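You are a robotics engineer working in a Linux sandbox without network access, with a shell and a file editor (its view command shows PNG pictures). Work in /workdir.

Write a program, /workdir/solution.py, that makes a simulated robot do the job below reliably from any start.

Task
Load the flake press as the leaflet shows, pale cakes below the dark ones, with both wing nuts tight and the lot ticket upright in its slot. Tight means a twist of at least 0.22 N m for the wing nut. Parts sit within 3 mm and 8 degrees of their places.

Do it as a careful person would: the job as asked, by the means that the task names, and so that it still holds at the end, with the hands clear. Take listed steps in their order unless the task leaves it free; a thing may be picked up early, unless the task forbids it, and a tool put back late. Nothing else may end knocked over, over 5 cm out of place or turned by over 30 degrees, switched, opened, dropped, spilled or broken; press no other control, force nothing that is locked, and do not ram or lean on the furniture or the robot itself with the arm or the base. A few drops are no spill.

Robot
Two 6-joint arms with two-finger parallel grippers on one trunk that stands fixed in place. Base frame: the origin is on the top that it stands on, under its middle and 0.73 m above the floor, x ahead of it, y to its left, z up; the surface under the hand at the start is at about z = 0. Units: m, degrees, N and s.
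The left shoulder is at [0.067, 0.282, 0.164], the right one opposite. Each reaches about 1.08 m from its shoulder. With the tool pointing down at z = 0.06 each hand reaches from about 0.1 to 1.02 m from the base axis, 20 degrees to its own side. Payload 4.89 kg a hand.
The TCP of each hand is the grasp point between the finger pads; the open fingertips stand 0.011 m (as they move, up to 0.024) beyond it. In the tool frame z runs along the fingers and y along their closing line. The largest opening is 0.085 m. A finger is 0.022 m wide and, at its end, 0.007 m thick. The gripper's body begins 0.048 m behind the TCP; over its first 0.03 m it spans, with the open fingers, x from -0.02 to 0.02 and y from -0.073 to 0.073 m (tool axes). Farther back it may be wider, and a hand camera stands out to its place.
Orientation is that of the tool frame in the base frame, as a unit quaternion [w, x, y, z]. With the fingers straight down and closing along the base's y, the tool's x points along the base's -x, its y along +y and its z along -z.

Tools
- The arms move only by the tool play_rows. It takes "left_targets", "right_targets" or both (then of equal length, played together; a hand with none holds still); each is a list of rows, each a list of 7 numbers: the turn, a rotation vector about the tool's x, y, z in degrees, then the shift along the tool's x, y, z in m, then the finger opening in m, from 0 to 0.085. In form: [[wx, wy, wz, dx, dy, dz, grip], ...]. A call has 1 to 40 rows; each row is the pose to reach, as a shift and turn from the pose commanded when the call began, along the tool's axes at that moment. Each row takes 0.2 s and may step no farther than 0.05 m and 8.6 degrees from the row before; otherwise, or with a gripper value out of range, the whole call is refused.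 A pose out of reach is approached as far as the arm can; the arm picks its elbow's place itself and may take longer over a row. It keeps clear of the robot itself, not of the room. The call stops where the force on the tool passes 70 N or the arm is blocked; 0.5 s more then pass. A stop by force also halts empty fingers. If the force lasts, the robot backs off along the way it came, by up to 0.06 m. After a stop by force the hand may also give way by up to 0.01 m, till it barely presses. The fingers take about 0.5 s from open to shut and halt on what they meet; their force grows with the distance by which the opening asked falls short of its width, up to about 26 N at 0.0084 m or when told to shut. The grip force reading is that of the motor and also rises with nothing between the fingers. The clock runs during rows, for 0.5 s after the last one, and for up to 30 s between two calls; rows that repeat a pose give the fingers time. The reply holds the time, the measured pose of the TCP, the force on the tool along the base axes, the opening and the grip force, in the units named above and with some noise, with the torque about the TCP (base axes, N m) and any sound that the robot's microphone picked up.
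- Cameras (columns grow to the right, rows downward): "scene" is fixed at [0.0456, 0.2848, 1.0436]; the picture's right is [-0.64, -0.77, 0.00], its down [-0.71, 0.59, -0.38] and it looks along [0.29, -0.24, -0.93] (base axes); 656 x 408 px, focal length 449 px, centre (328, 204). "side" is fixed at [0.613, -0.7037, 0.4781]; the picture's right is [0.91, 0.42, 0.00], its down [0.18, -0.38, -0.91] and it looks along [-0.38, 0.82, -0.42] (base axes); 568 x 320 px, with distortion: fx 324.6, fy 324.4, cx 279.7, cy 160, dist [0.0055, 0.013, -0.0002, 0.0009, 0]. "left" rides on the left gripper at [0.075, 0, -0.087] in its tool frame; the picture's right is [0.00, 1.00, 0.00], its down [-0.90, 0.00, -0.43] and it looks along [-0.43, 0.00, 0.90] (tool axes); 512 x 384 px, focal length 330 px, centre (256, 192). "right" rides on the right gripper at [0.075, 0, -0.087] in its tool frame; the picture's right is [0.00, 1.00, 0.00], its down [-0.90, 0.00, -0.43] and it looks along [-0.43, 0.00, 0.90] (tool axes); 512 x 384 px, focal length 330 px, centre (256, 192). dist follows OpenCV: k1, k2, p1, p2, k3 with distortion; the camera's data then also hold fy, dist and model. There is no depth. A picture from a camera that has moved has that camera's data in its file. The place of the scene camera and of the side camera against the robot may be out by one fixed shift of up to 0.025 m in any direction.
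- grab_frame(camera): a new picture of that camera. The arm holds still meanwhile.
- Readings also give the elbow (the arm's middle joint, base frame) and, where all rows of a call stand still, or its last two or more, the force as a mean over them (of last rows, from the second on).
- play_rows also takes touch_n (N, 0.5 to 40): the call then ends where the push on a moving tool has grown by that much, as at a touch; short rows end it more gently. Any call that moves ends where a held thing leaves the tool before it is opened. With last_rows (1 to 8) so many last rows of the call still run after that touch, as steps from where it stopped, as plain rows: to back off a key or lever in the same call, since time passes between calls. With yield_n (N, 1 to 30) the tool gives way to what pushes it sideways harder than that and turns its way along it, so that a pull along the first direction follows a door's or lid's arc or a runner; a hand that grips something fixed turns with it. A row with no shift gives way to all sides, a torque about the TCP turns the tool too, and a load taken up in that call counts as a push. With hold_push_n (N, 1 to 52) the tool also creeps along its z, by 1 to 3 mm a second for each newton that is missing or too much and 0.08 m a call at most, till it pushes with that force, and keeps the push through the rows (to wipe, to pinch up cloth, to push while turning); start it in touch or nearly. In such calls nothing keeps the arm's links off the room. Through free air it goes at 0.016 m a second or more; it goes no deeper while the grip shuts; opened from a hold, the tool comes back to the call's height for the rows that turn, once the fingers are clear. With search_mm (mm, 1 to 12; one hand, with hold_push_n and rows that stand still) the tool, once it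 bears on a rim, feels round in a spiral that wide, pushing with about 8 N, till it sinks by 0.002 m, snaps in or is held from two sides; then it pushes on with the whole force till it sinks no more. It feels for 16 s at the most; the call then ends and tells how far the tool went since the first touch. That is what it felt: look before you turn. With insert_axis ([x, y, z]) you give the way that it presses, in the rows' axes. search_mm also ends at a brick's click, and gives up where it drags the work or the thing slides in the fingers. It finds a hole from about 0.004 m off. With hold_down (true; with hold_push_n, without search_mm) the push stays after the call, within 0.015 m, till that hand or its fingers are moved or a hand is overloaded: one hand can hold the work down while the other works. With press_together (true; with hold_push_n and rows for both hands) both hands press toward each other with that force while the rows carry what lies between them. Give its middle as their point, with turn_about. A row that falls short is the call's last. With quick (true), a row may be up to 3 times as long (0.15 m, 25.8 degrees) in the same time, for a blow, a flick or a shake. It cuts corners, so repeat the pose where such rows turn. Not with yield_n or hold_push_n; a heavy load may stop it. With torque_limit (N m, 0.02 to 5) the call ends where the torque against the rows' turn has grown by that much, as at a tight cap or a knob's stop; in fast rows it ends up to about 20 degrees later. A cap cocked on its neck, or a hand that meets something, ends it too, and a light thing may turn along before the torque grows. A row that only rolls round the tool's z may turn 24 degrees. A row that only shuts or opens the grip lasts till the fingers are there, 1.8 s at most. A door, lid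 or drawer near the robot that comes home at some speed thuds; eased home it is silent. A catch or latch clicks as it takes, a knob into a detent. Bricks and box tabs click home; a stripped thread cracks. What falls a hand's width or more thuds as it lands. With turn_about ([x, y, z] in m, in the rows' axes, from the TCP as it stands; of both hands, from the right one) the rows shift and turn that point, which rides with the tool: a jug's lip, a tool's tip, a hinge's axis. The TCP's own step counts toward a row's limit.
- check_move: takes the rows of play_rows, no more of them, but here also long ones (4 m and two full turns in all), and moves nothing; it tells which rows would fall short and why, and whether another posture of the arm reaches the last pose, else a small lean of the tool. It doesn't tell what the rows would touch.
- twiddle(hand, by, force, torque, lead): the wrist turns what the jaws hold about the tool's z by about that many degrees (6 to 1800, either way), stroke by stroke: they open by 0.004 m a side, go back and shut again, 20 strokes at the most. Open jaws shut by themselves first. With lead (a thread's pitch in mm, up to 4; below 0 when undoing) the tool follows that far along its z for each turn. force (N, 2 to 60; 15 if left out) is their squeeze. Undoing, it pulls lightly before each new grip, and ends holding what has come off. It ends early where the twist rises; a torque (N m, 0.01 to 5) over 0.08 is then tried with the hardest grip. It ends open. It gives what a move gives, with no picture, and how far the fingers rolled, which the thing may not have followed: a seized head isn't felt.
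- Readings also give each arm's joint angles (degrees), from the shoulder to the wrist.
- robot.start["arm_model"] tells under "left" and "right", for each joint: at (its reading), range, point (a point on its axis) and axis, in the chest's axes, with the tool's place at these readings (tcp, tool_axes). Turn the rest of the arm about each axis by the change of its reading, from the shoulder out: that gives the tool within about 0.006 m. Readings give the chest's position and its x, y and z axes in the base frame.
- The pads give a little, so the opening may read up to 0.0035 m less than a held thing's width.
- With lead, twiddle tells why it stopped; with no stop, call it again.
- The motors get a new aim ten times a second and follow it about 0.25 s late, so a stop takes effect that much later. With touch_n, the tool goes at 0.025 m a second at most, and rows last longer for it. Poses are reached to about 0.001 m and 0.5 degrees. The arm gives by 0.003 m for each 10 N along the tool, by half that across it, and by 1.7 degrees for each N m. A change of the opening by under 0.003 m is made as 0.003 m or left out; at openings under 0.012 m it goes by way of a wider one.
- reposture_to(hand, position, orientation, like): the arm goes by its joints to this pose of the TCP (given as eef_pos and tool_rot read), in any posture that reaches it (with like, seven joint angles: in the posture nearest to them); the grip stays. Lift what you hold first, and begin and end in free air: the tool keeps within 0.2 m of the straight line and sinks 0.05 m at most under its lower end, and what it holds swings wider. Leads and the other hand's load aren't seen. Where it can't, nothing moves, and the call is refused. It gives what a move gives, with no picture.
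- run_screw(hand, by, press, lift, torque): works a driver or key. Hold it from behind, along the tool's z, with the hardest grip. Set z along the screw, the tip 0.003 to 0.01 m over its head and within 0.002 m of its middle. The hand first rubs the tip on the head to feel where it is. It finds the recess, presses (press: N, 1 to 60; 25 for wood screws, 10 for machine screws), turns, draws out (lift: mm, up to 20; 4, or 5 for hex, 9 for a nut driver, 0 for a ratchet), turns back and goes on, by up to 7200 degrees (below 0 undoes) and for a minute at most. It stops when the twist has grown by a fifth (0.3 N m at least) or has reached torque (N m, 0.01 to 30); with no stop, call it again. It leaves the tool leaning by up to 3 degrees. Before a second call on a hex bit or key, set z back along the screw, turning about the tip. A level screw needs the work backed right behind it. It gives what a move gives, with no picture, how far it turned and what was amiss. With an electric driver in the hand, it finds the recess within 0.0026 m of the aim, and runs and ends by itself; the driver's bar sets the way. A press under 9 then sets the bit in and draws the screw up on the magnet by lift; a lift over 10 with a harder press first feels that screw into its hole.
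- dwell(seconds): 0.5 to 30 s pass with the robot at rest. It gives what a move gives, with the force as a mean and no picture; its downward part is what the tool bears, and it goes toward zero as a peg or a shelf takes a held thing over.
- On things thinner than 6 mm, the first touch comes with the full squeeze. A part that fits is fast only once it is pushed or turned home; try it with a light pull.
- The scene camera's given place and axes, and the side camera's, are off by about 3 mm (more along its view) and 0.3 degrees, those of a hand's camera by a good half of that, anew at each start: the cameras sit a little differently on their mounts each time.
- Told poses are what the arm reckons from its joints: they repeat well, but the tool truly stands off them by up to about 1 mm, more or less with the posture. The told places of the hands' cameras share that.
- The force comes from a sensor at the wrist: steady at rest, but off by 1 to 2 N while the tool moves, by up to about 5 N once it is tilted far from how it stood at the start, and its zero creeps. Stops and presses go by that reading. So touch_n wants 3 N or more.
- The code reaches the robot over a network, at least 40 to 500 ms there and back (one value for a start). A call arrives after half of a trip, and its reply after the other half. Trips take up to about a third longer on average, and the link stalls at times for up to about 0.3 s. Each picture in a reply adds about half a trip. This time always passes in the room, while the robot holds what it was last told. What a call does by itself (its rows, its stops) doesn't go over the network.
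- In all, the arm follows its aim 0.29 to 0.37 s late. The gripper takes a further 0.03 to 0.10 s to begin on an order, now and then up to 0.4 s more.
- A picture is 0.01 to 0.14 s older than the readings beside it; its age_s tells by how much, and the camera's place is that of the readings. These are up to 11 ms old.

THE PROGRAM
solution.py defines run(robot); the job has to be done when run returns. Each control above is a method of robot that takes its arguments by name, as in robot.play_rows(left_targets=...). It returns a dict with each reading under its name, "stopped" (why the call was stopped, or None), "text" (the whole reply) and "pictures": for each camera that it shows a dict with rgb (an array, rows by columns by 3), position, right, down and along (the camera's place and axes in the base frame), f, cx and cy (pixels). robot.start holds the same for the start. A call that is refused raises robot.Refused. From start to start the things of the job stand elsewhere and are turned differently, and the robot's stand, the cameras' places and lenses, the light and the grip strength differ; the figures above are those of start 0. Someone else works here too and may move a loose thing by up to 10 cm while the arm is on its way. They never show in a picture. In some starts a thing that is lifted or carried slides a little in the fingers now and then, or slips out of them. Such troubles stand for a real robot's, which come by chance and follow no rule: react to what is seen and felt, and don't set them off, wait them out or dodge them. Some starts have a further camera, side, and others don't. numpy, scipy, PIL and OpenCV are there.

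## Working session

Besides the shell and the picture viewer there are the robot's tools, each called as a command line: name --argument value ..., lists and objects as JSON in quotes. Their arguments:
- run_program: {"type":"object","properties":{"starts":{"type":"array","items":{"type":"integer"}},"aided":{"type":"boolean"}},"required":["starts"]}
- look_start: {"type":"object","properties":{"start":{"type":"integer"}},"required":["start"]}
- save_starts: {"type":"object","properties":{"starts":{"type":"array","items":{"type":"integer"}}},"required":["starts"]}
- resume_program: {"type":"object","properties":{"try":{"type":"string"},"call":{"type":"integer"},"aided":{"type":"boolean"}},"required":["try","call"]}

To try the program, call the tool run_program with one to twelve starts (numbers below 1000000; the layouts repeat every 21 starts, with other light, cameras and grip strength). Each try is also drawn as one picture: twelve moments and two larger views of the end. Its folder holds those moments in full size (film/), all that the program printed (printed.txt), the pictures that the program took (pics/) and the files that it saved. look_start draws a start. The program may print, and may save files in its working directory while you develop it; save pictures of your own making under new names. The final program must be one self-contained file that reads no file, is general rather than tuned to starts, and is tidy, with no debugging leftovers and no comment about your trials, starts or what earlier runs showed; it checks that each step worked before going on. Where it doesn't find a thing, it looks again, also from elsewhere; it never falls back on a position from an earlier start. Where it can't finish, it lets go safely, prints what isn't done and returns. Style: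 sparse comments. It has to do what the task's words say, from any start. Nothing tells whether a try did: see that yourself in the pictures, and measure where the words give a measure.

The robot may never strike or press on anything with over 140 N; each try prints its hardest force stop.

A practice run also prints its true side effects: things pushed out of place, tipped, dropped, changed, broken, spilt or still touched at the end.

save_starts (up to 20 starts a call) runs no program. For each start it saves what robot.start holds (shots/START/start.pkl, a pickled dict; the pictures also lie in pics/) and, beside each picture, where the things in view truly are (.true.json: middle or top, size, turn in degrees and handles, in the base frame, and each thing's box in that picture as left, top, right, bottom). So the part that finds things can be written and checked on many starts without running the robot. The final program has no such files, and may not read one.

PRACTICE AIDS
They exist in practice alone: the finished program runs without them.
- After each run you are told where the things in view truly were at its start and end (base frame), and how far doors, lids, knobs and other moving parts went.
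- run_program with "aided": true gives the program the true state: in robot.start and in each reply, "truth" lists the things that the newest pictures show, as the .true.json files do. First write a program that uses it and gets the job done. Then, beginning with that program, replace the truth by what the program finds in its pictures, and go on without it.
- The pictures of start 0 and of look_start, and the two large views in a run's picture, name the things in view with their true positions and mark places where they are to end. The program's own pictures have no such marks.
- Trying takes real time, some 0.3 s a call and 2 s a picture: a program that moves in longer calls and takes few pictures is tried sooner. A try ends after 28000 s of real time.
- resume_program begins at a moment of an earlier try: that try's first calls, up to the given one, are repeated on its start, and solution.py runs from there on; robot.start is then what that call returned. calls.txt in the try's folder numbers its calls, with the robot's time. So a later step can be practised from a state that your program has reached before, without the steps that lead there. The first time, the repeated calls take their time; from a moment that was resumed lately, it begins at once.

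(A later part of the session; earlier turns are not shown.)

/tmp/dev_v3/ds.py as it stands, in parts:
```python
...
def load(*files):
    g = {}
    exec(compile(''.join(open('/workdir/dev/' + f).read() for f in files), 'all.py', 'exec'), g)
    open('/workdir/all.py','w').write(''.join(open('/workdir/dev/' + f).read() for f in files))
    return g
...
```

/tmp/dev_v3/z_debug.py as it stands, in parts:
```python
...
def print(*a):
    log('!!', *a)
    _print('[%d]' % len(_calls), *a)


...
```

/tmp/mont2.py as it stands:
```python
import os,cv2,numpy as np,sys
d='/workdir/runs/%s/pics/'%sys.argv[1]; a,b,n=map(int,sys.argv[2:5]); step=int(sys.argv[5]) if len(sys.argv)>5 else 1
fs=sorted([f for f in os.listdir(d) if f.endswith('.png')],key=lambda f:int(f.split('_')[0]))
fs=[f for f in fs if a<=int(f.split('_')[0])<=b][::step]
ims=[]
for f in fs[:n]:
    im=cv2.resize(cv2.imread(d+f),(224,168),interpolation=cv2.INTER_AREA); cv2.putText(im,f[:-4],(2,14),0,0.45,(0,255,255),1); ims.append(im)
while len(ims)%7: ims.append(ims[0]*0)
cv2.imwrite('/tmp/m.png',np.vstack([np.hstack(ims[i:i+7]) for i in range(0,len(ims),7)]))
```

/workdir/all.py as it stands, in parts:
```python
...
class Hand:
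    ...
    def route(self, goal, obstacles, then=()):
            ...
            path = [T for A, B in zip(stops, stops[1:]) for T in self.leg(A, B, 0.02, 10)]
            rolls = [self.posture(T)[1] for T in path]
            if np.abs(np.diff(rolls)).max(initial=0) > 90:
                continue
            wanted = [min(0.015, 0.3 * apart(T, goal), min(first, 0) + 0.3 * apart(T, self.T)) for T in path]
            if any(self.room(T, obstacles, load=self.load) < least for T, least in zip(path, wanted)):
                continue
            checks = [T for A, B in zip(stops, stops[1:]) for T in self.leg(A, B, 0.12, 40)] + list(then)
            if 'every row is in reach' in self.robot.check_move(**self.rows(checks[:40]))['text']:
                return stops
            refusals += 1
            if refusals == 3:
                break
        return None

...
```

```bash
cd /workdir && sed -n 1360,1711p solution.py
```

```text
    def choose(self, kind):
        """The hand and the part to go for: one of this kind, or else one that lies in its way."""
        wanted = list(filter(self.on_press, self.loose))
        wanted = wanted or sorted((part for part in self.loose if part.kind == kind), key=lambda part: -norm(part.T[:2, 3]))
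        if not wanted:
            raise Setback(f'no {kind} is in sight')
        gaps = {part: wanted[0].distance(part.skin) for part in self.loose if part not in wanted}
        for part in wanted + [part for part in sorted(gaps, key=gaps.get) if gaps[part] < 0.035]:
            for hand in self.hands_for(part):
                if not part.measured or self.grasp_for(hand, part, kind):
                    return hand, part
        return None, wanted[0]

    def hands_for(self, part):
        return sorted(self.hands, key=lambda hand: -hand.sign * part.T[1, 3])

    def drag(self, part):
        self.failures.append((part.T, np.eye(4)))
        ground = Ground(self.bare, self.obstacles(part))
        ways = ((hand, *way) for hand in self.hands_for(part) for way in drags(hand, part, ground))
        hand, start, end = next(ways, (None,) * 3)
        if not hand or part.slotted:
            raise Setback(f'no hand can take the {part.kind}')
        self.take_over(hand)
        hand.set_grip(0)
        self.travel(hand, shift(z=0.03) @ start, [start, end])
        if hand.move(shift(z=-0.006) @ start, 0.003, touch_n=3):
            raise Setback(f'the {part.kind} has been moved')
        hand.move(shift(z=-0.002) @ hand.aim)
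        hand.move(end @ inv(start) @ hand.aim, 0.005, touch_n=12)
        part.T, part.measured = end @ inv(start) @ part.T, False
        hand.move(shift(z=0.04) @ hand.aim)

    def level(self, hand, part, grasp):
        """A nut that lies on one wing twists out of the fingers, so the fingertips first press its other wing down."""
        self.failures.append((part.T, np.eye(4)))
        hand.set_grip(0.029)
        self.travel(hand, grasp.T @ shift(z=-0.03), [grasp.T])
        hand.move(grasp.T @ shift(z=-0.006), 0.002, touch_n=3)
        hand.move(grasp.T @ shift(z=-0.045))

    def fetch(self, kind):
        hand, part = self.choose(kind)
        if not hand:
            return self.drag(part)
        self.take_over(hand)
        if self.located_by is not hand:
            self.locate_press(hand)
        self.inspect(hand, part)
        grasp = self.grasp_for(hand, part, kind)
        if not grasp:
            return
        if part.kind == 'wing nut' and abs(part.T[2, 2]) < 0.2 < abs(part.T[2, 0]) and not self.failures_at(part):
            return self.level(hand, part, grasp)
        self.failures.append((part.T, grasp.T))
        hand.set_grip(grasp.opening)
        self.travel(hand, grasp.T @ shift(z=-0.045), [grasp.T])
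        view, others = hand.look(), self.besides(part)
        seen = fit(part, [view], NEAR, (12, 8, 5, 3, 2, 2), others)
        if in_sight(part, part.shape.skin, view, others).mean() > 0.05 and (seen.score < 0.3 or apart(seen.T, part.T) > 0.003):
            raise Setback(f'the {part.kind} has been moved')
        hand.move(grasp.T, 0.004, touch_n=5)
        if apart(hand.T, grasp.T) > 0.0025:
            raise Setback(f'the fingers met something on their way to the {part.kind}')
        if part.kind == 'wing nut' and not part.upright:  # its wing tips are barely off the ground
            hand.move(grasp.T @ shift(z=0.009), MM, touch_n=3)
            hand.move(hand.T @ shift(z=fingertip(grasp.opening) - fingertip(grasp.width)))
        hand.close_on(grasp.width)
        if not -0.0035 < hand.gap - grasp.width < 0.003 or hand.gap < 0.002:
            raise Setback(f'the fingers missed the {part.kind}')
        held = inv(grasp.T) @ part.T
        held[[0, 2], 3] = (inv(hand.T) @ part.T)[[0, 2], 3]
        hand.load, hand.width, hand.taken_at = Part(part.kind, held, True), hand.gap, part.T
        self.loose.remove(part)
        lifted = pose(0.03 * (part.T[:3, 2] if part.slotted else Z)) @ hand.aim
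        hand.move(lifted if hand.posture(lifted)[0] >= 0 else hand.aim @ shift(z=-0.035))
        self.check_hold(hand)
        self.failures.pop()

    def check_hold(self, hand):
        if hand.lost_load:
            raise Setback(f'the {hand.load.kind} has slipped out of the fingers')

    def measure_hold(self, hand, view):
        """See whether the part has slid along the fingers or turned between them; True if it hasn't."""
        thought = hand.load.at(hand.T @ hand.load.T)
        if thought.kind == 'lot ticket' and hand.width < 0.01:
            return True  # it shows only its edge
        pads = hand.T @ shift(z=fingertip(hand.width) - 0.005)
        across = 0.001 if thought.kind in ON_STUD else 1  # one picture doesn't tell a small part's distance

        def moved(slide, tilt):
            return thought.at(pads @ shift(z=slide * MM) @ turn(Y, tilt) @ inv(pads) @ thought.T)

        def sought(guess):
            return fit(guess, [view], (8 * across, 0.3, 8, 0.3, 12, 0.3), (30, 20, 12, 8, 5), frame=pads)

        def rated(guesses):
            guesses = [fit(guess, [view], (across, 0.7, 1, 0.3, 2, 0.3), (3, 3, 2), frame=pads) for guess in guesses]
            return guesses, np.array([edge_share(guess, view) + guess.score for guess in guesses])

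        guesses, merits = rated([moved(slide, tilt) for slide in (0, 2.5, 5, 8) for tilt in (0, -5, 5, -10, 10)] + [sought(thought)])
        if merits.max() < 0.75:
            guesses, merits = rated(guesses + [sought(moved(slide, tilt)) for slide in (0, 10, 20) for tilt in range(-90, 91, 15)])
        held = inv(hand.T) @ guesses[0 if merits[0] > merits.max() - 0.08 else merits.argmax()].T
        held[1, 3] = hand.load.T[1, 3]
        before, after = view.project(thought.skin), view.project(thought.at(hand.T @ held).skin)
        strayed = np.percentile(norm(after - before, axis=1)[view.sees(before, True)], 90)
        if strayed >= 5:
            hand.load.T = held
        elif thought.kind == 'yoke bar':
            hand.load.T[0, 3] = held[0, 3]
        return strayed < 5

    # putting it in

    def deliver(self, hand, kind):
        self.check_hold(hand)
        if self.located_by is not hand:
            self.locate_press(hand)
        load, obstacles = hand.load, self.obstacles()
        plan = load.kind == kind and fitting(hand, load, hand.width, self.press.T, self.open_ends(kind), obstacles)
        if not plan:
            return self.set_down(hand)
        T = plan.goal @ inv(load.T)
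        self.travel(hand, shift(z=hover_height(plan.goal, kind)) @ T, [T])
        view = hand.look()
        if not self.press_in_place(view):
            self.located_by = None
        if self.measure_hold(hand, view) and self.located_by:
            self.insert(hand, plan)

    def place_for(self, hand):
        """Where to set the load down: so that it stands, or else so that the next grasp can stand it up."""
        load, ground = hand.load, Ground(self.bare, self.obstacles())
        was_up = (hand.taken_at @ inv(load.T))[2, :3]
        spots = ground.spots(hand, load.at(hand.T @ load.T))
        tried = []
        for plan in itertools.islice(stagings(hand, load, hand.width, was_up, spots, ground), 30):
            follow_up = plan if plan.cost < HALF_WAY else self.grasp_for(hand, Part(load.kind, plan.goal), load.kind)
            if follow_up and follow_up.cost < (HALF_WAY if plan.cost < AS_IT_LAY else AS_IT_LAY):
                return plan
            tried.append(plan)
        return min(tried, key=lambda plan: apart(plan.goal, hand.taken_at) < 0.03, default=Plan(0, hand.taken_at, None))

    def set_down(self, hand):
        load, plan = hand.load, self.place_for(hand)
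        T = plan.goal @ inv(load.T)
        self.travel(hand, shift(z=0.03) @ T, [T])
        if not self.measure_hold(hand, hand.look()):
            return
        self.lower(hand, T, 5)
        if hand.T[2, 3] > T[2, 3] + 0.008 and not load.balked:
            load.balked = True  # if it touches early once more, it hangs lower than was thought
            raise Setback(f'something lies where the {load.kind} was to be set down')
        part = right_way_up(Part(load.kind, plan.goal))
        hand.release(0.012)
        self.loose.append(part)
        hand.move(hand.aim @ shift(z=-0.045))

    def lower(self, hand, T, push, beyond=0.003):
        """Bring the load down to its first touch, the last bit slowly; how far above this tool pose it stopped."""
        if hand.move(shift(z=0.003) @ T, 0.004, touch_n=push):
            hand.move(shift(z=-beyond) @ T, MM, touch_n=3)
        self.check_hold(hand)
        return hand.T[2, 3] - T[2, 3]

    def insert(self, hand, plan):
        kind = hand.load.kind
        goal = shift(z=RUN_DOWN / 360 * PITCH * (kind == 'wing nut')) @ plan.goal
        T = goal @ inv(hand.load.T)
        rim = (STUD_TOP if kind in STACK[4:] else SLOT_TOP if kind == 'lot ticket' else GUIDE_TOP) * MM - Part(kind, goal).foot
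        home = np.clip(rim - 0.003, 0.0015, 0.012)  # a part that has slid in the fingers lands early
        beyond = 0.003 * (kind not in LOWEST_TIPS)
        hand.move(shift(z=hand.aim[2, 3] - T[2, 3]) @ T)
        above = self.lower(hand, T, 5 if kind in ('wing nut', 'lot ticket') else 8, beyond)
        for _ in range(1 if kind == 'wing nut' else 2):
            if above < min(home, 0.003):
                break
            if above > rim - 0.003 or kind in STACK[4:] and above > home:  # a stud's thread ends in a step
                hand.play([hand.aim] * 2, hold_push_n=8, search_mm=4)
            T[:2, 3] = hand.T[:2, 3]
            above = self.lower(hand, T, 12, beyond)
        if above >= home and kind != 'wing nut':
            raise Setback(f'the {kind} does not go home')
        if kind == 'wing nut':
            self.run_down(hand, plan.end)
        hand.release(0.008)
        if kind == 'lot ticket':
            self.tap_home(hand)
        stance = right_way_up(Part(kind, inv(self.press.T) @ plan.goal)).T
        stance[:3, 3] = seat(kind, plan.end)[:3, 3]
        hand.move(shift(z=0.185 - hand.aim[2, 3]) @ hand.aim, 0.02)
        if kind != 'wing nut':
            views = self.locate_press(hand) if kind == 'lot ticket' else [hand.look()]
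            if not self.shows_seated(views, kind, plan.end):
                raise Setback(f'the {kind} does not show in its place')
        self.seated[kind, plan.end] = stance

    def tap_home(self, hand):
        """The ticket falls the last bit and can wedge askew in its slot; the shut fingertips free it."""
        along, inward, _ = self.press.T[:3, :3].T
        hand.move(shift(z=0.02) @ hand.aim)
        hand.set_grip(0)
        tips = carry(hand.aim, hand_corners(0)[:2])[..., 2].min()
        low = pose((TICKET_TOP * MM - tips) * Z - 0.003 * inward) @ hand.aim
        for slant in (0, 1, -1):
            hand.move(pose(0.012 * (Z + slant * along)) @ low)
            hand.move(low, 0.002, touch_n=3)
            if hand.T[2, 3] < low[2, 3] + MM:
                break

    # the wing nuts

    def run_down(self, hand, end):
        """Start the nut on its thread and turn it down to just above its spring."""
        home = self.press.T @ seat('wing nut', end)
        axis = shift(*(inv(hand.T) @ home)[:2, 3])
        start = hand.roll_left
        for _ in range(2):
            angles = np.arange(8, max(9, min(153, hand.roll_left - 8)), 8)
            hand.play([hand.aim @ axis @ turn(Z, a) @ inv(axis) for a in angles], hold_push_n=5, torque_limit=0.3)
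        self.check_hold(hand)
        on_thread, done = hand.aim, start - hand.roll_left
        hand.move(shift(z=0.007) @ on_thread, MM, touch_n=4)
        if hand.T[2, 3] > on_thread[2, 3] + 0.003:
            raise Setback('the wing nut did not take the thread')
        hand.move(on_thread)
        hand.release(0.032)
        height = (THREAD - done) / 360 * PITCH + 0.017
        hand.move(pointing(home[:3, 3] + height * Z, heading(hand.aim[:3, 1]) - 90))
        while done < RUN_DOWN - 5:
            hand.take_new_hold(180)
            stroke = min(180, RUN_DOWN - done, hand.roll_left)
            done += stroke
            if not hand.roll(stroke, stroke / 360 * PITCH, torque_limit=0.2):
                break
        hand.set_grip(0.05)
        self.nut_holds[end] = inv(self.press.T) @ hand.aim

    def tighten(self, hand, end, target, most):
        """Turn a nut on until it takes this twist: whether it did, and how far the hand turned for it."""
        T = self.press.T @ self.nut_holds[end] @ turn(Z, -15)
        if hand.posture(T)[1] < -20 or hand.posture(T)[0] < 0:
            T = T @ turn(Z, -180)
        hand.set_grip(0.05)
        self.travel(hand, shift(z=0.04) @ T, [T])
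        if not self.press_in_place(hand.look()):
            self.located_by = None
            raise Setback('the press has moved')
        hand.move(T, 0.004, touch_n=5)
        if apart(hand.T, T) > 0.003:
            raise Setback('the fingers met something on their way to the wing nut')
        hand.set_grip(0.05)
        zero = hand.torque[2]
        hand.set_grip(0)
        if hand.gap < 0.014:
            raise Setback('the fingers missed the wing nut')
        peak = travel = 0
        while peak < target and travel < most:
            if hand.roll_left < 12:
                hand.take_new_hold(190)
            step = 4 if travel < 32 or peak > SNUG else 10
            hand.roll(step, step / 360 * PITCH, pace=5)
            peak, travel = max(peak, hand.torque[2] - zero), travel + step
        hand.set_grip(0.05)
        self.nut_holds[end] = inv(self.press.T) @ hand.aim
        hand.move(shift(z=0.04) @ hand.aim)
        return peak >= target, travel

    def tighten_both(self):
        """Snug one nut, then take turns until one is found still tight after the other was tightened."""
        hand = self.active
        if self.located_by is not hand:
            self.locate_press(hand)
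        first, last = self.nut_holds
        self.tighten(hand, last, SNUG, 200)
        other_tight = False
        for end in (first, last) * 3:
            tight, travel = self.tighten(hand, end, TIGHT, 500)
            if tight and other_tight and travel <= 40:
                self.tight, self.located_by = True, None
                return
            other_tight = tight
        raise Setback('a wing nut does not come tight')

    # the whole

    def next_step(self):
        kind = next((kind for kind in ENDS if self.open_ends(kind)), None)
        return 'tightening' if kind in ('lot ticket', None) and not self.tight else kind

    def advance(self, step):
        holder = next((hand for hand in self.hands if hand.load), None)
        if holder:
            self.take_over(holder)
            self.deliver(holder, step)
        elif step == 'tightening':
            self.tighten_both()
        else:
            self.fetch(step)

    def get_clear(self):
        hand = self.active
        if hand.lost_load:
            hand.load = None
        if not hand.load and hand.aim[2, 3] < 0.17:
            hand.set_grip(max(hand.grip, hand.gap + 0.008))
            hand.move(hand.aim @ shift(z=-0.04))
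        hand.move(shift(z=max(0.01, 0.19 - hand.aim[2, 3])) @ hand.aim, 0.02)

    def attempt(self, action, *arguments):
        try:
            action(*arguments)
        except self.troubles as trouble:
            print(f'Setback: {trouble}.')
            with contextlib.suppress(*self.troubles):
                self.get_clear()
            return False
        return True

    def work(self):
        for hand in self.hands:
            hand.move(hand.home)
        setbacks, moves, surveyed, best = 0, 0, False, 0
        while (step := self.next_step()) and setbacks < MOST_SETBACKS and moves < MOST_MOVES:
            if surveyed:
                surveyed = self.attempt(self.advance, step)
            else:
                surveyed = self.attempt(self.survey, setbacks > 1)
            setbacks, moves = setbacks + (not surveyed), moves + 1
            if len(self.seated) + self.tight > best:
                setbacks, moves, best = 0, 0, len(self.seated) + self.tight

    def withdraw(self):
        for hand in self.hands:
            for _ in range(3):
                if hand.load:
                    self.attempt(self.set_down, hand)
        self.attempt(self.travel, self.active, self.active.home)

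    def undone(self):
        missing = [f'{len(self.open_ends(kind))} x {kind} not in place' for kind in ENDS if self.open_ends(kind)]
        return missing + ['wing nuts not tight'] * (not self.tight)


def run(robot):
    job = Job(robot)
    job.work()
    job.withdraw()
    print('Not done: ' + ', '.join(job.undone()) if job.undone() else 'The press is loaded.')
```

```bash
cd /workdir/runs; ls 073_start700019/pics | grep png | wc -l; ls 073_start700019/pics | head -4; python3 - <<'E'
import json,os,glob
for r in ('073_start700014','073_start700019','072_start700010'):
    fs=sorted(glob.glob(f'/workdir/runs/{r}/pics/*.json'),key=lambda f:int(os.path.basename(f).split('_')[0]))
    out=[]
    for f in fs:
        if 'true' in f: continue
        d=json.load(open(f))
        p=d.get('position') or d.get('pos')
        if p and 0.47<p[2]<0.49: out.append(os.path.basename(f)[:-5])
    print(r,out)
E
cat /tmp/probe1.py | head -60
```

```text
174
000_left.json
000_left.png
000_right.json
000_right.png
073_start700014 ['006_left', '010_left', '016_right', '019_right', '166_left', '169_left', '174_right', '178_right', '594_right', '597_right', '602_left', '605_left']
073_start700019 ['006_left', '010_left', '016_right', '019_right', '150_left', '153_left', '159_right', '162_right', '199_right', '202_right', '205_right', '208_right', '213_left', '217_left', '220_left', '223_left']
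072_start700010 ['006_left', '010_left', '016_right', '019_right', '273_left', '276_left', '281_right', '284_right']
import numpy as np
def nuts(robot):
    r = robot.grab_frame(camera='right')
    t = r.get('truth') or []
    return [x for x in t if 'nut' in str(x.get('name', x))]
def show(robot, r, a):
    n = nuts(robot)
    print(a, 'Tz', r['right_wrist_torque'][2], 'gap', r['right_finger_gap'], [(x.get('middle'), x.get('turn', x.get('turned'))) for x in n])
def run(robot):
    print(nuts(robot))
    a = 0
    show(robot, robot.play_rows(right_targets=[[0,0,0,0,0,0,0]]*3), a)
    for step in [3]*5 + [-4]*26 + [4]*26:
        r = robot.play_rows(right_targets=[[0,0,step,0,0,step/360*0.00125,0]]*3)
        a += step
        show(robot, r, a)
```

```bash
cd /workdir/runs; python3 /tmp/mont2.py 073_start700019 110 300 42; cp /tmp/m.png /tmp/m19.png; python3 /tmp/mont2.py 073_start700014 110 215 28; cp /tmp/m.png /tmp/m14.png; sed -n '130,200p' 073_start700019/calls.txt | tr '\n' ';' | sed 's/play_rows/p/g;s/check_move/c/g;s/grab_frame/G/g'; echo; echo; sed -n '145,168p' 073_start700014/calls.txt | tr '\n' ';' | sed 's/play_rows/p/g;s/check_move/c/g;s/grab_frame/G/g'
```

```text
130 266.0 s G;131 266.6 s c;132 269.3 s p;133 269.7 s G;134 270.4 s c;135 273.9 s p;136 274.3 s G;137 274.9 s c;138 279.0 s p;139 279.4 s G;140 280.0 s c;141 284.1 s p;142 284.5 s G;143 315.1 s c;144 320.0 s p;145 320.4 s G;146 321.0 s c;147 324.7 s p;148 325.1 s G;149 325.8 s c;150 331.8 s p;151 332.2 s G;152 345.0 s p;153 345.4 s c;154 349.3 s p;155 349.8 s G;156 353.7 s p;157 355.4 s p;158 357.1 s p;159 359.0 s p;160 360.5 s p;161 362.2 s p;162 366.5 s p;163 367.0 s c;164 373.3 s p;165 373.7 s G;166 374.3 s c;167 377.5 s p;168 377.8 s G;169 378.5 s c;170 380.8 s p;171 381.2 s G;172 381.8 s c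;173 385.1 s p;174 385.5 s G;175 386.1 s c;176 388.6 s p;177 389.1 s c;178 391.3 s p;179 391.8 s G;180 392.4 s c;181 395.1 s p;182 395.4 s G;183 396.1 s c;184 398.1 s p;185 398.5 s G;186 399.2 s c;187 401.9 s p;188 402.3 s G;189 403.0 s c;190 407.9 s p;191 408.3 s G;192 408.9 s c;193 413.0 s p;194 413.4 s G;195 414.0 s c;196 418.1 s p;197 418.5 s G;198 449.1 s c;199 453.0 s p;200 453.5 s c;

145 270.9 s p;146 271.2 s c;147 273.3 s p;148 273.6 s G;149 274.0 s c;150 276.5 s p;151 276.7 s G;152 277.2 s c;153 280.5 s p;154 280.8 s G;155 281.2 s c;156 285.0 s p;157 285.3 s G;158 285.7 s c;159 289.6 s p;160 289.9 s G;161 320.2 s c;162 324.9 s p;163 325.2 s c;164 329.9 s p;165 330.2 s G;166 330.6 s c;167 334.6 s p;168 334.8 s G;
```

View /tmp/m19.png

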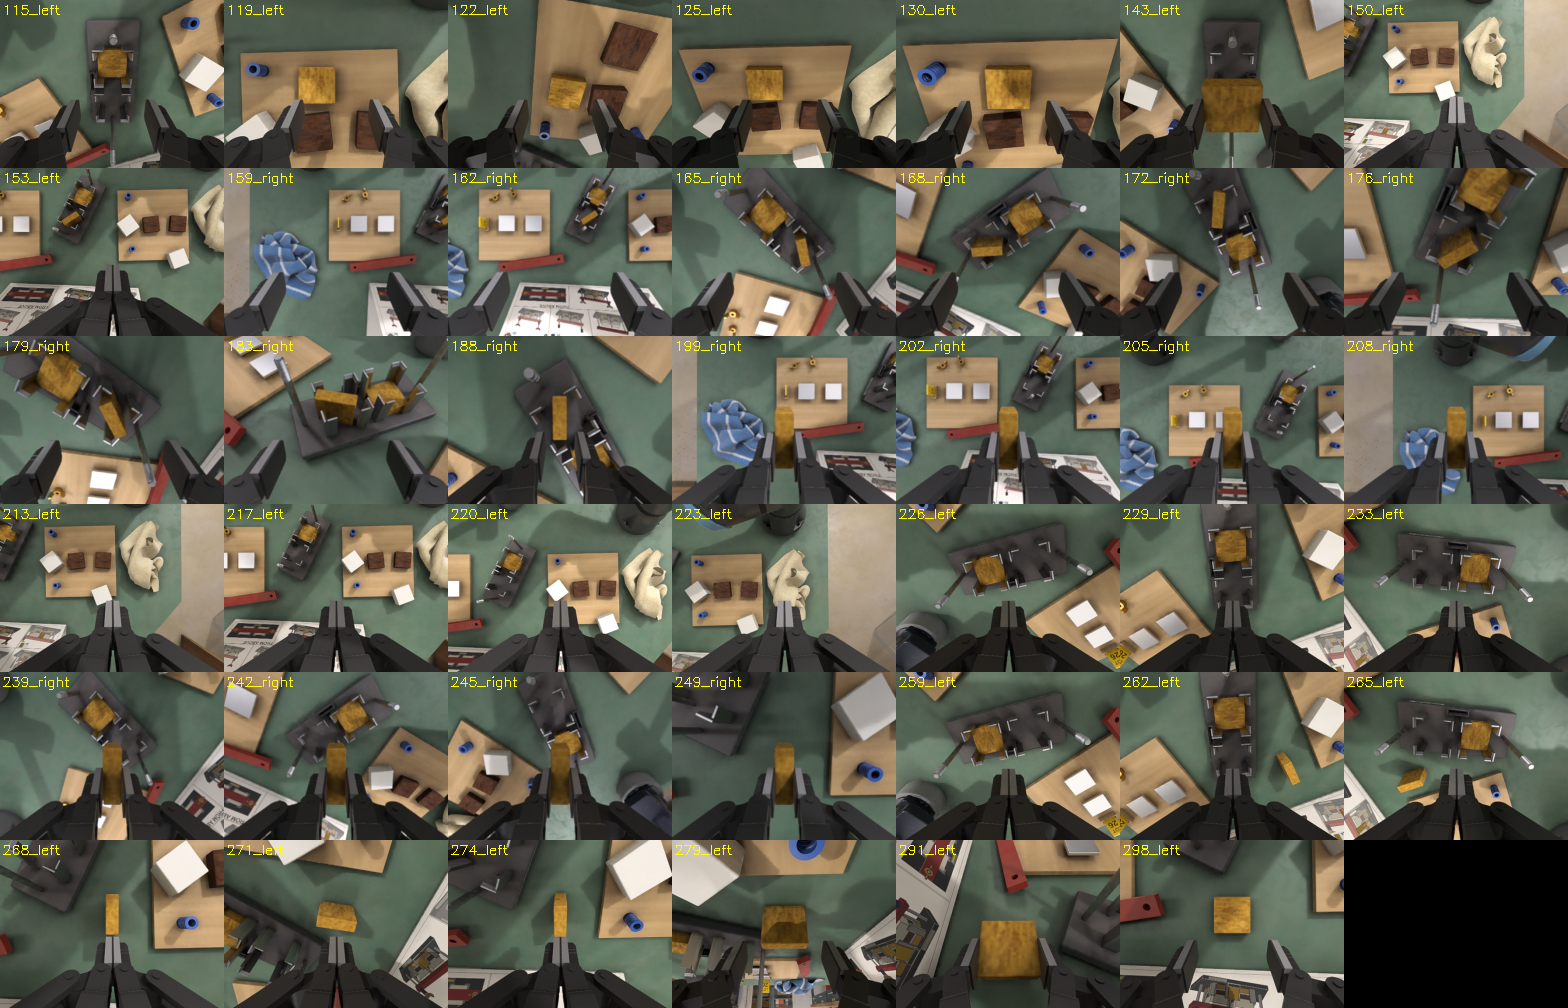

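View /tmp/m14.png

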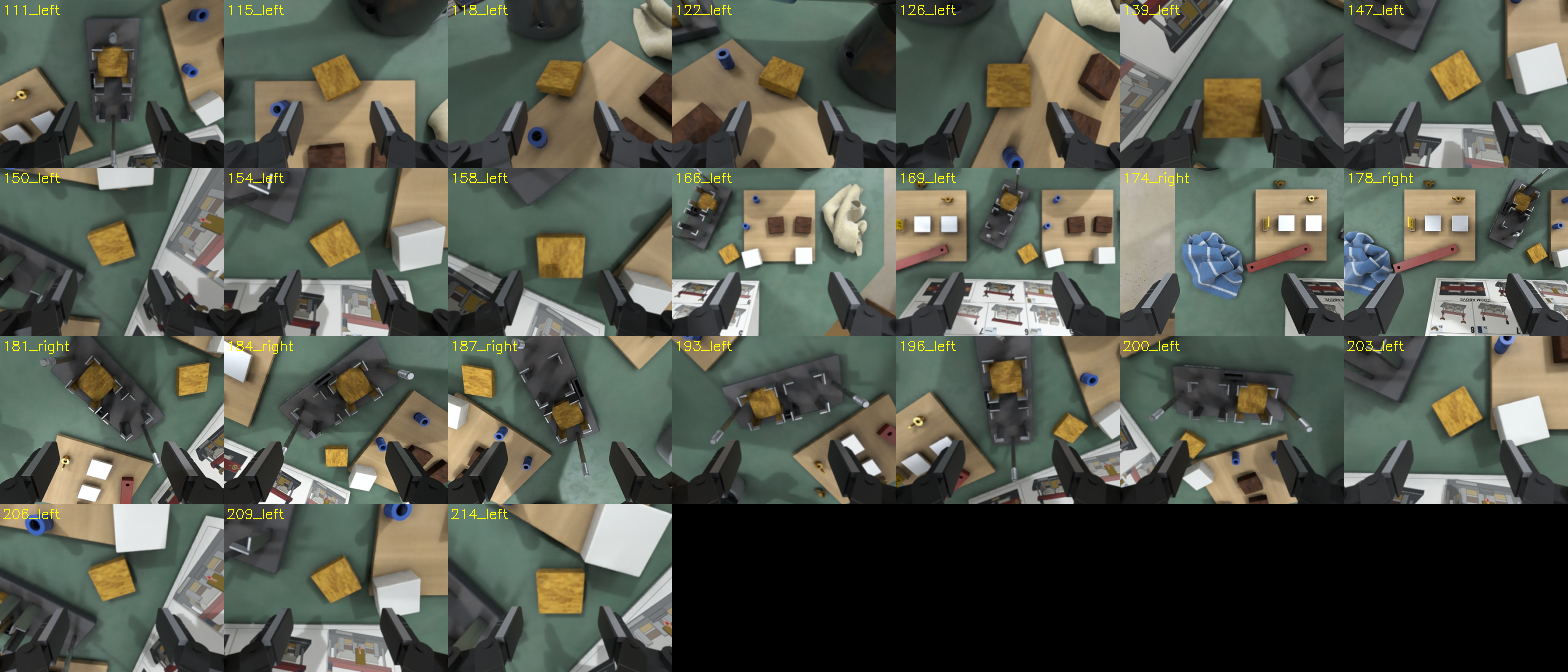

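```bash
cd /workdir/runs; ls 073_start700019/film | head -30; diff <(sed -n '/# the wing nuts/,/# the whole/p' /tmp/final_v3.py) <(sed -n '/# the wing nuts/,/# the whole/p' /workdir/solution.py) && echo "nut code same as v3"; cmp /workdir/solution.py 073_start700019/solution.py && cmp /workdir/solution.py 072_start700000/solution.py && echo "same file"
```

```text
00_0s.png
01_76s.png
02_125s.png
03_179s.png
04_280s.png
05_474s.png
06_742s.png
07_969s.png
08_1201s.png
09_1407s.png
10_1732s.png
11_2046s.png
nut code same as v3
same file
```

```bash
cat > /tmp/endcheck.py <<'E'
import numpy as np
# press | 8 stack parts | yoke | ticket | 2 springs, 2 nuts   (x y yaw, mm / degrees), copied from the true end states
D='''
0 328 74 20|362 86 -160,362 86 110,294 61 -70,362 86 -71,293 61 20,294 61 -70,362 87 -160,294 61 20|327 74 -160|340 38 -160|244 45,411 104,411 104,244 44
1 284 95 173|249 100 -97,321 90 -97,249 100 -97,321 90 -97,319 91 -7,249 99 -97,320 91 173,249 99 83|285 94 173|289 132 173|373 83,196 106,196 106,372 84
2 303 58 -159|270 44 21,270 44 111,270 44 -69,271 45 -159,338 71 111,337 70 -69,338 71 -159,337 70 111|304 57 -159|289 93 -159|221 26,387 90,386 90,220 26
3 287 -28 19|253 -39 -161,321 -17 -72,254 -40 -71,321 -17 109,322 -17 -71,253 -41 19,322 -17 -161,253 -40 -161|287 -28 -161|299 -64 19|372 0,202 -56,372 0,203 -57
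4 273 -7 -160|239 -20 20,308 5 -70,239 -19 -70,308 5 -70,308 5 -160,239 -20 110,307 5 -160,239 -20 -70|273 -8 -160|261 28 -160|357 24,189 -38,357 23,189 -37
5 281 113 -1|246 113 -91,316 113 -91,245 113 -91,317 112 89,317 112 89,245 113 -91,317 112 179,246 112 -1|281 112 179|280 75 179|370 112,192 115,370 111,192 114
6 328 -13 -19|295 -2 -109,363 -25 -19,295 -2 -109,363 -25 -109,362 -24 -109,294 0 -108,363 -24 161,295 -2 -108|328 -12 161|316 -48 161|413 -41,244 16,413 -41,244 16
7 315 -14 -91|317 21 -91,315 -50 179,316 -51 -1,316 -51 180,315 -49 -1,316 22 180,317 21 -91,317 22 -91|316 -15 -91|278 -14 -90|316 -103,317 75,316 75,315 -103
8 322 48 22|356 61 -158,355 62 112,289 34 -68,356 62 -68,288 35 22,289 34 22,356 62 -158,288 35 23|323 48 -158|336 13 -158|404 82,239 15,404 81,240 15
9 351 95 30|383 112 -60,382 112 120,321 77 -60,320 76 -60,321 77 30,320 77 -60,383 112 -150,383 113 -60|352 95 -150|370 63 -150|275 50,429 139,274 51,428 139
10 294 -14 167|259 -5 168,330 -22 -103,259 -5 -103,260 -6 167,329 -22 77,260 -6 -103,329 -21 -13,330 -22 78|295 -14 167|302 23 167|382 -34,207 5,207 6,381 -33
11 319 87 3|354 89 -87,355 89 -88,283 85 -87,355 88 -88,284 85 -87,284 86 -177,355 89 -178,283 86 -88|318 87 -178|321 49 -177|408 91,230 82,230 83,408 92
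12 314 -15 -90|314 -51 -90,314 -51 179,313 -51 0,314 -51 90,313 20 180,314 21 179,315 21 -91,314 21 90|313 -15 -91|276 -15 -90|315 74,312 -104,314 74,313 -104
13 354 -43 17|321 -54 -73,319 -55 16,320 -54 -73,389 -34 -74,389 -33 106,389 -33 107,389 -33 -163,320 -54 -164|354 -44 -164|365 -79 -163|440 -18,269 -69,269 -69,440 -18
14 278 88 -25|246 102 -115,311 72 -114,245 102 -115,311 73 -24,311 72 66,246 102 -114,311 73 156,245 103 66|278 88 155|263 53 155|360 51,197 125,197 125,359 51
15 314 -28 -15|349 -38 165,280 -19 -105,280 -19 -105,349 -38 -105,280 -19 -105,349 -38 -105,349 -37 165,279 -19 -15|314 -28 165|304 -64 165|401 -51,228 -6,400 -50,228 -5
16 336 -23 31|305 -42 -149,367 -4 -59,305 -42 -59,367 -4 -59,366 -4 121,304 -41 -59,366 -4 -149,305 -42 -149|335 -23 -149|355 -55 -148|260 -68,413 23,412 23,259 -68
17 274 -17 157|241 -3 -23,308 -31 -113,241 -3 -113,308 -31 -113,308 -31 -23,242 -3 -113,307 -31 157,242 -3 -113|274 -17 -23|289 18 157|192 18,356 -53,193 18,356 -52
18 356 109 176|320 111 -4,393 106 86,320 111 -94,392 106 -4,393 105 86,321 111 86,392 106 176,321 111 -94|357 108 -4|359 146 176|268 114,445 101,445 102,267 115
19 262 -2 -26|230 13 -116,295 -18 -116,230 13 -116,295 -19 154,295 -18 -115,229 13 -26,295 -19 154,230 14 155|262 -1 154|246 -36 154|183 37,342 -41,342 -41,182 37
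20 337 -63 -89|337 -28 -89,338 -99 -89,338 -99 1,337 -99 1,337 -100 -89,336 -28 -89,336 -28 91,336 -27 -179|337 -64 91|299 -64 -89|339 -153,336 26,336 26,338 -152
'''
for line in D.strip().split('\n'):
    g=[[np.array(p.split(),float) for p in s.split(',')] for s in line.split('|')]
    n,x,y,a=g[0][0]; c,s=np.cos(np.radians(a)),np.sin(np.radians(a))
    loc=lambda p:np.array([[c,s],[-s,c]])@(p[:2]-(x,y))
    da=lambda p,m:abs((p[2]-a+m/2)%m-m/2)
    e=[np.hypot(abs(loc(p)[0])-36.2,loc(p)[1]) for p in g[1]]+[np.hypot(*loc(g[2][0])),np.hypot(loc(g[3][0])[0],loc(g[3][0])[1]+37.6)]+[np.hypot(abs(loc(p)[0])-89.2,loc(p)[1]) for p in g[4]]
    t=[da(p,90) for p in g[1]]+[da(g[2][0],180),da(g[3][0],180)]
    both=all(loc(g[1][i])[0]*loc(g[1][i+4])[0]<0 for i in range(4))
    print(700000+int(n),'worst %.1f mm, %.0f deg'%(max(e),max(t)),'one of each per pocket:',both)
E
python3 /tmp/endcheck.py
```

```text
700000 worst 1.5 mm, 1 deg one of each per pocket: True
700001 worst 1.4 mm, 0 deg one of each per pocket: True
700002 worst 1.8 mm, 0 deg one of each per pocket: True
700003 worst 1.2 mm, 1 deg one of each per pocket: True
700004 worst 1.1 mm, 0 deg one of each per pocket: True
700005 worst 2.0 mm, 0 deg one of each per pocket: True
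700006 worst 1.5 mm, 1 deg one of each per pocket: True
700007 worst 2.6 mm, 1 deg one of each per pocket: True
700008 worst 1.0 mm, 1 deg one of each per pocket: True
700009 worst 1.4 mm, 0 deg one of each per pocket: True
700010 worst 1.3 mm, 1 deg one of each per pocket: True
700011 worst 1.5 mm, 1 deg one of each per pocket: True
700012 worst 2.0 mm, 1 deg one of each per pocket: True
700013 worst 1.7 mm, 1 deg one of each per pocket: True
700014 worst 1.5 mm, 1 deg one of each per pocket: True
700015 worst 1.1 mm, 0 deg one of each per pocket: True
700016 worst 1.2 mm, 1 deg one of each per pocket: True
700017 worst 1.3 mm, 0 deg one of each per pocket: True
700018 worst 1.8 mm, 0 deg one of each per pocket: True
700019 worst 1.2 mm, 1 deg one of each per pocket: True
700020 worst 1.4 mm, 0 deg one of each per pocket: True
```

View /workdir/runs/073_start700019/film.png

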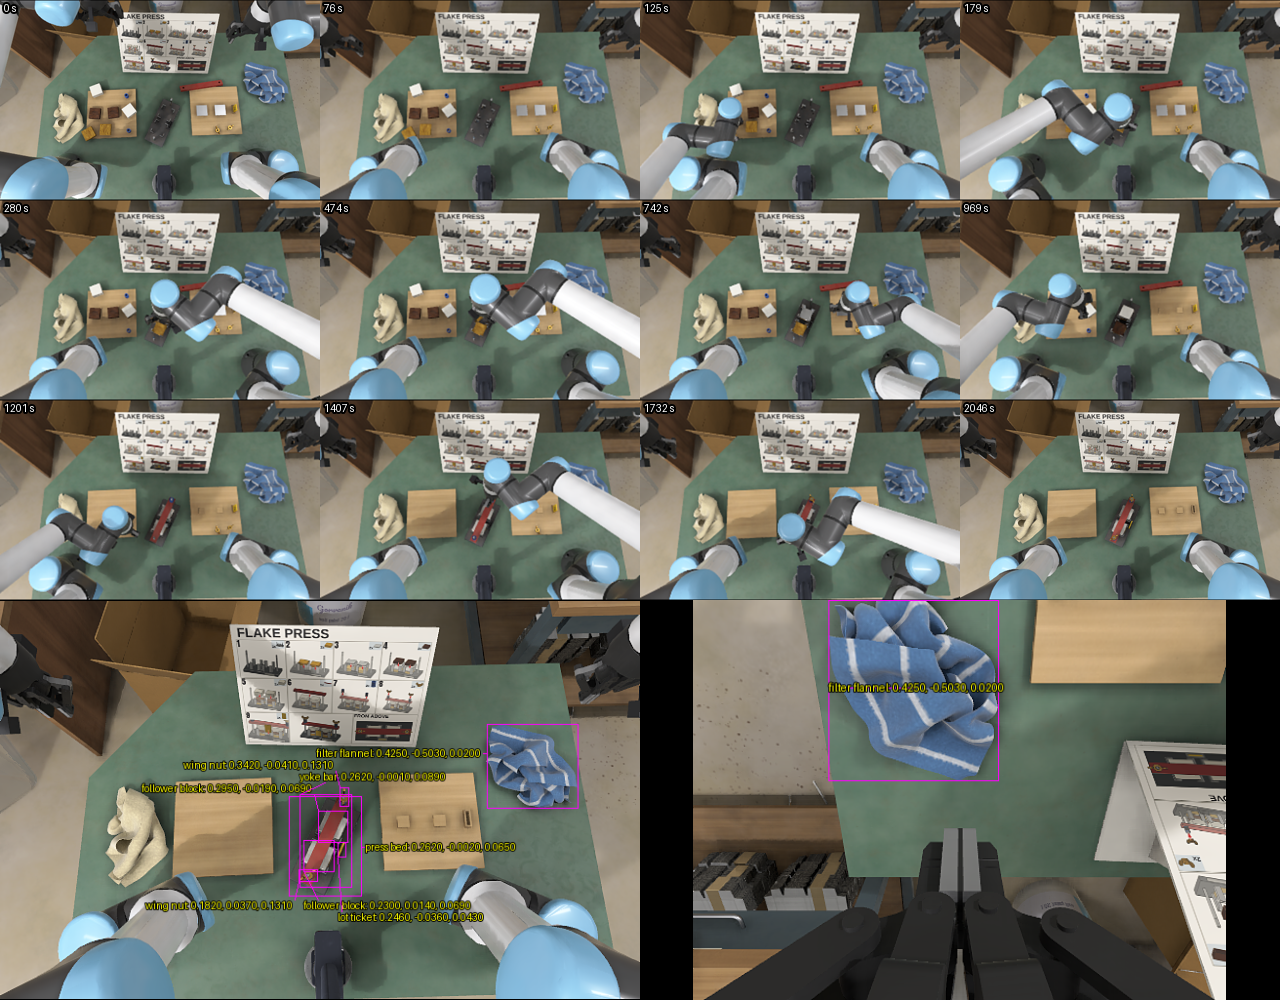

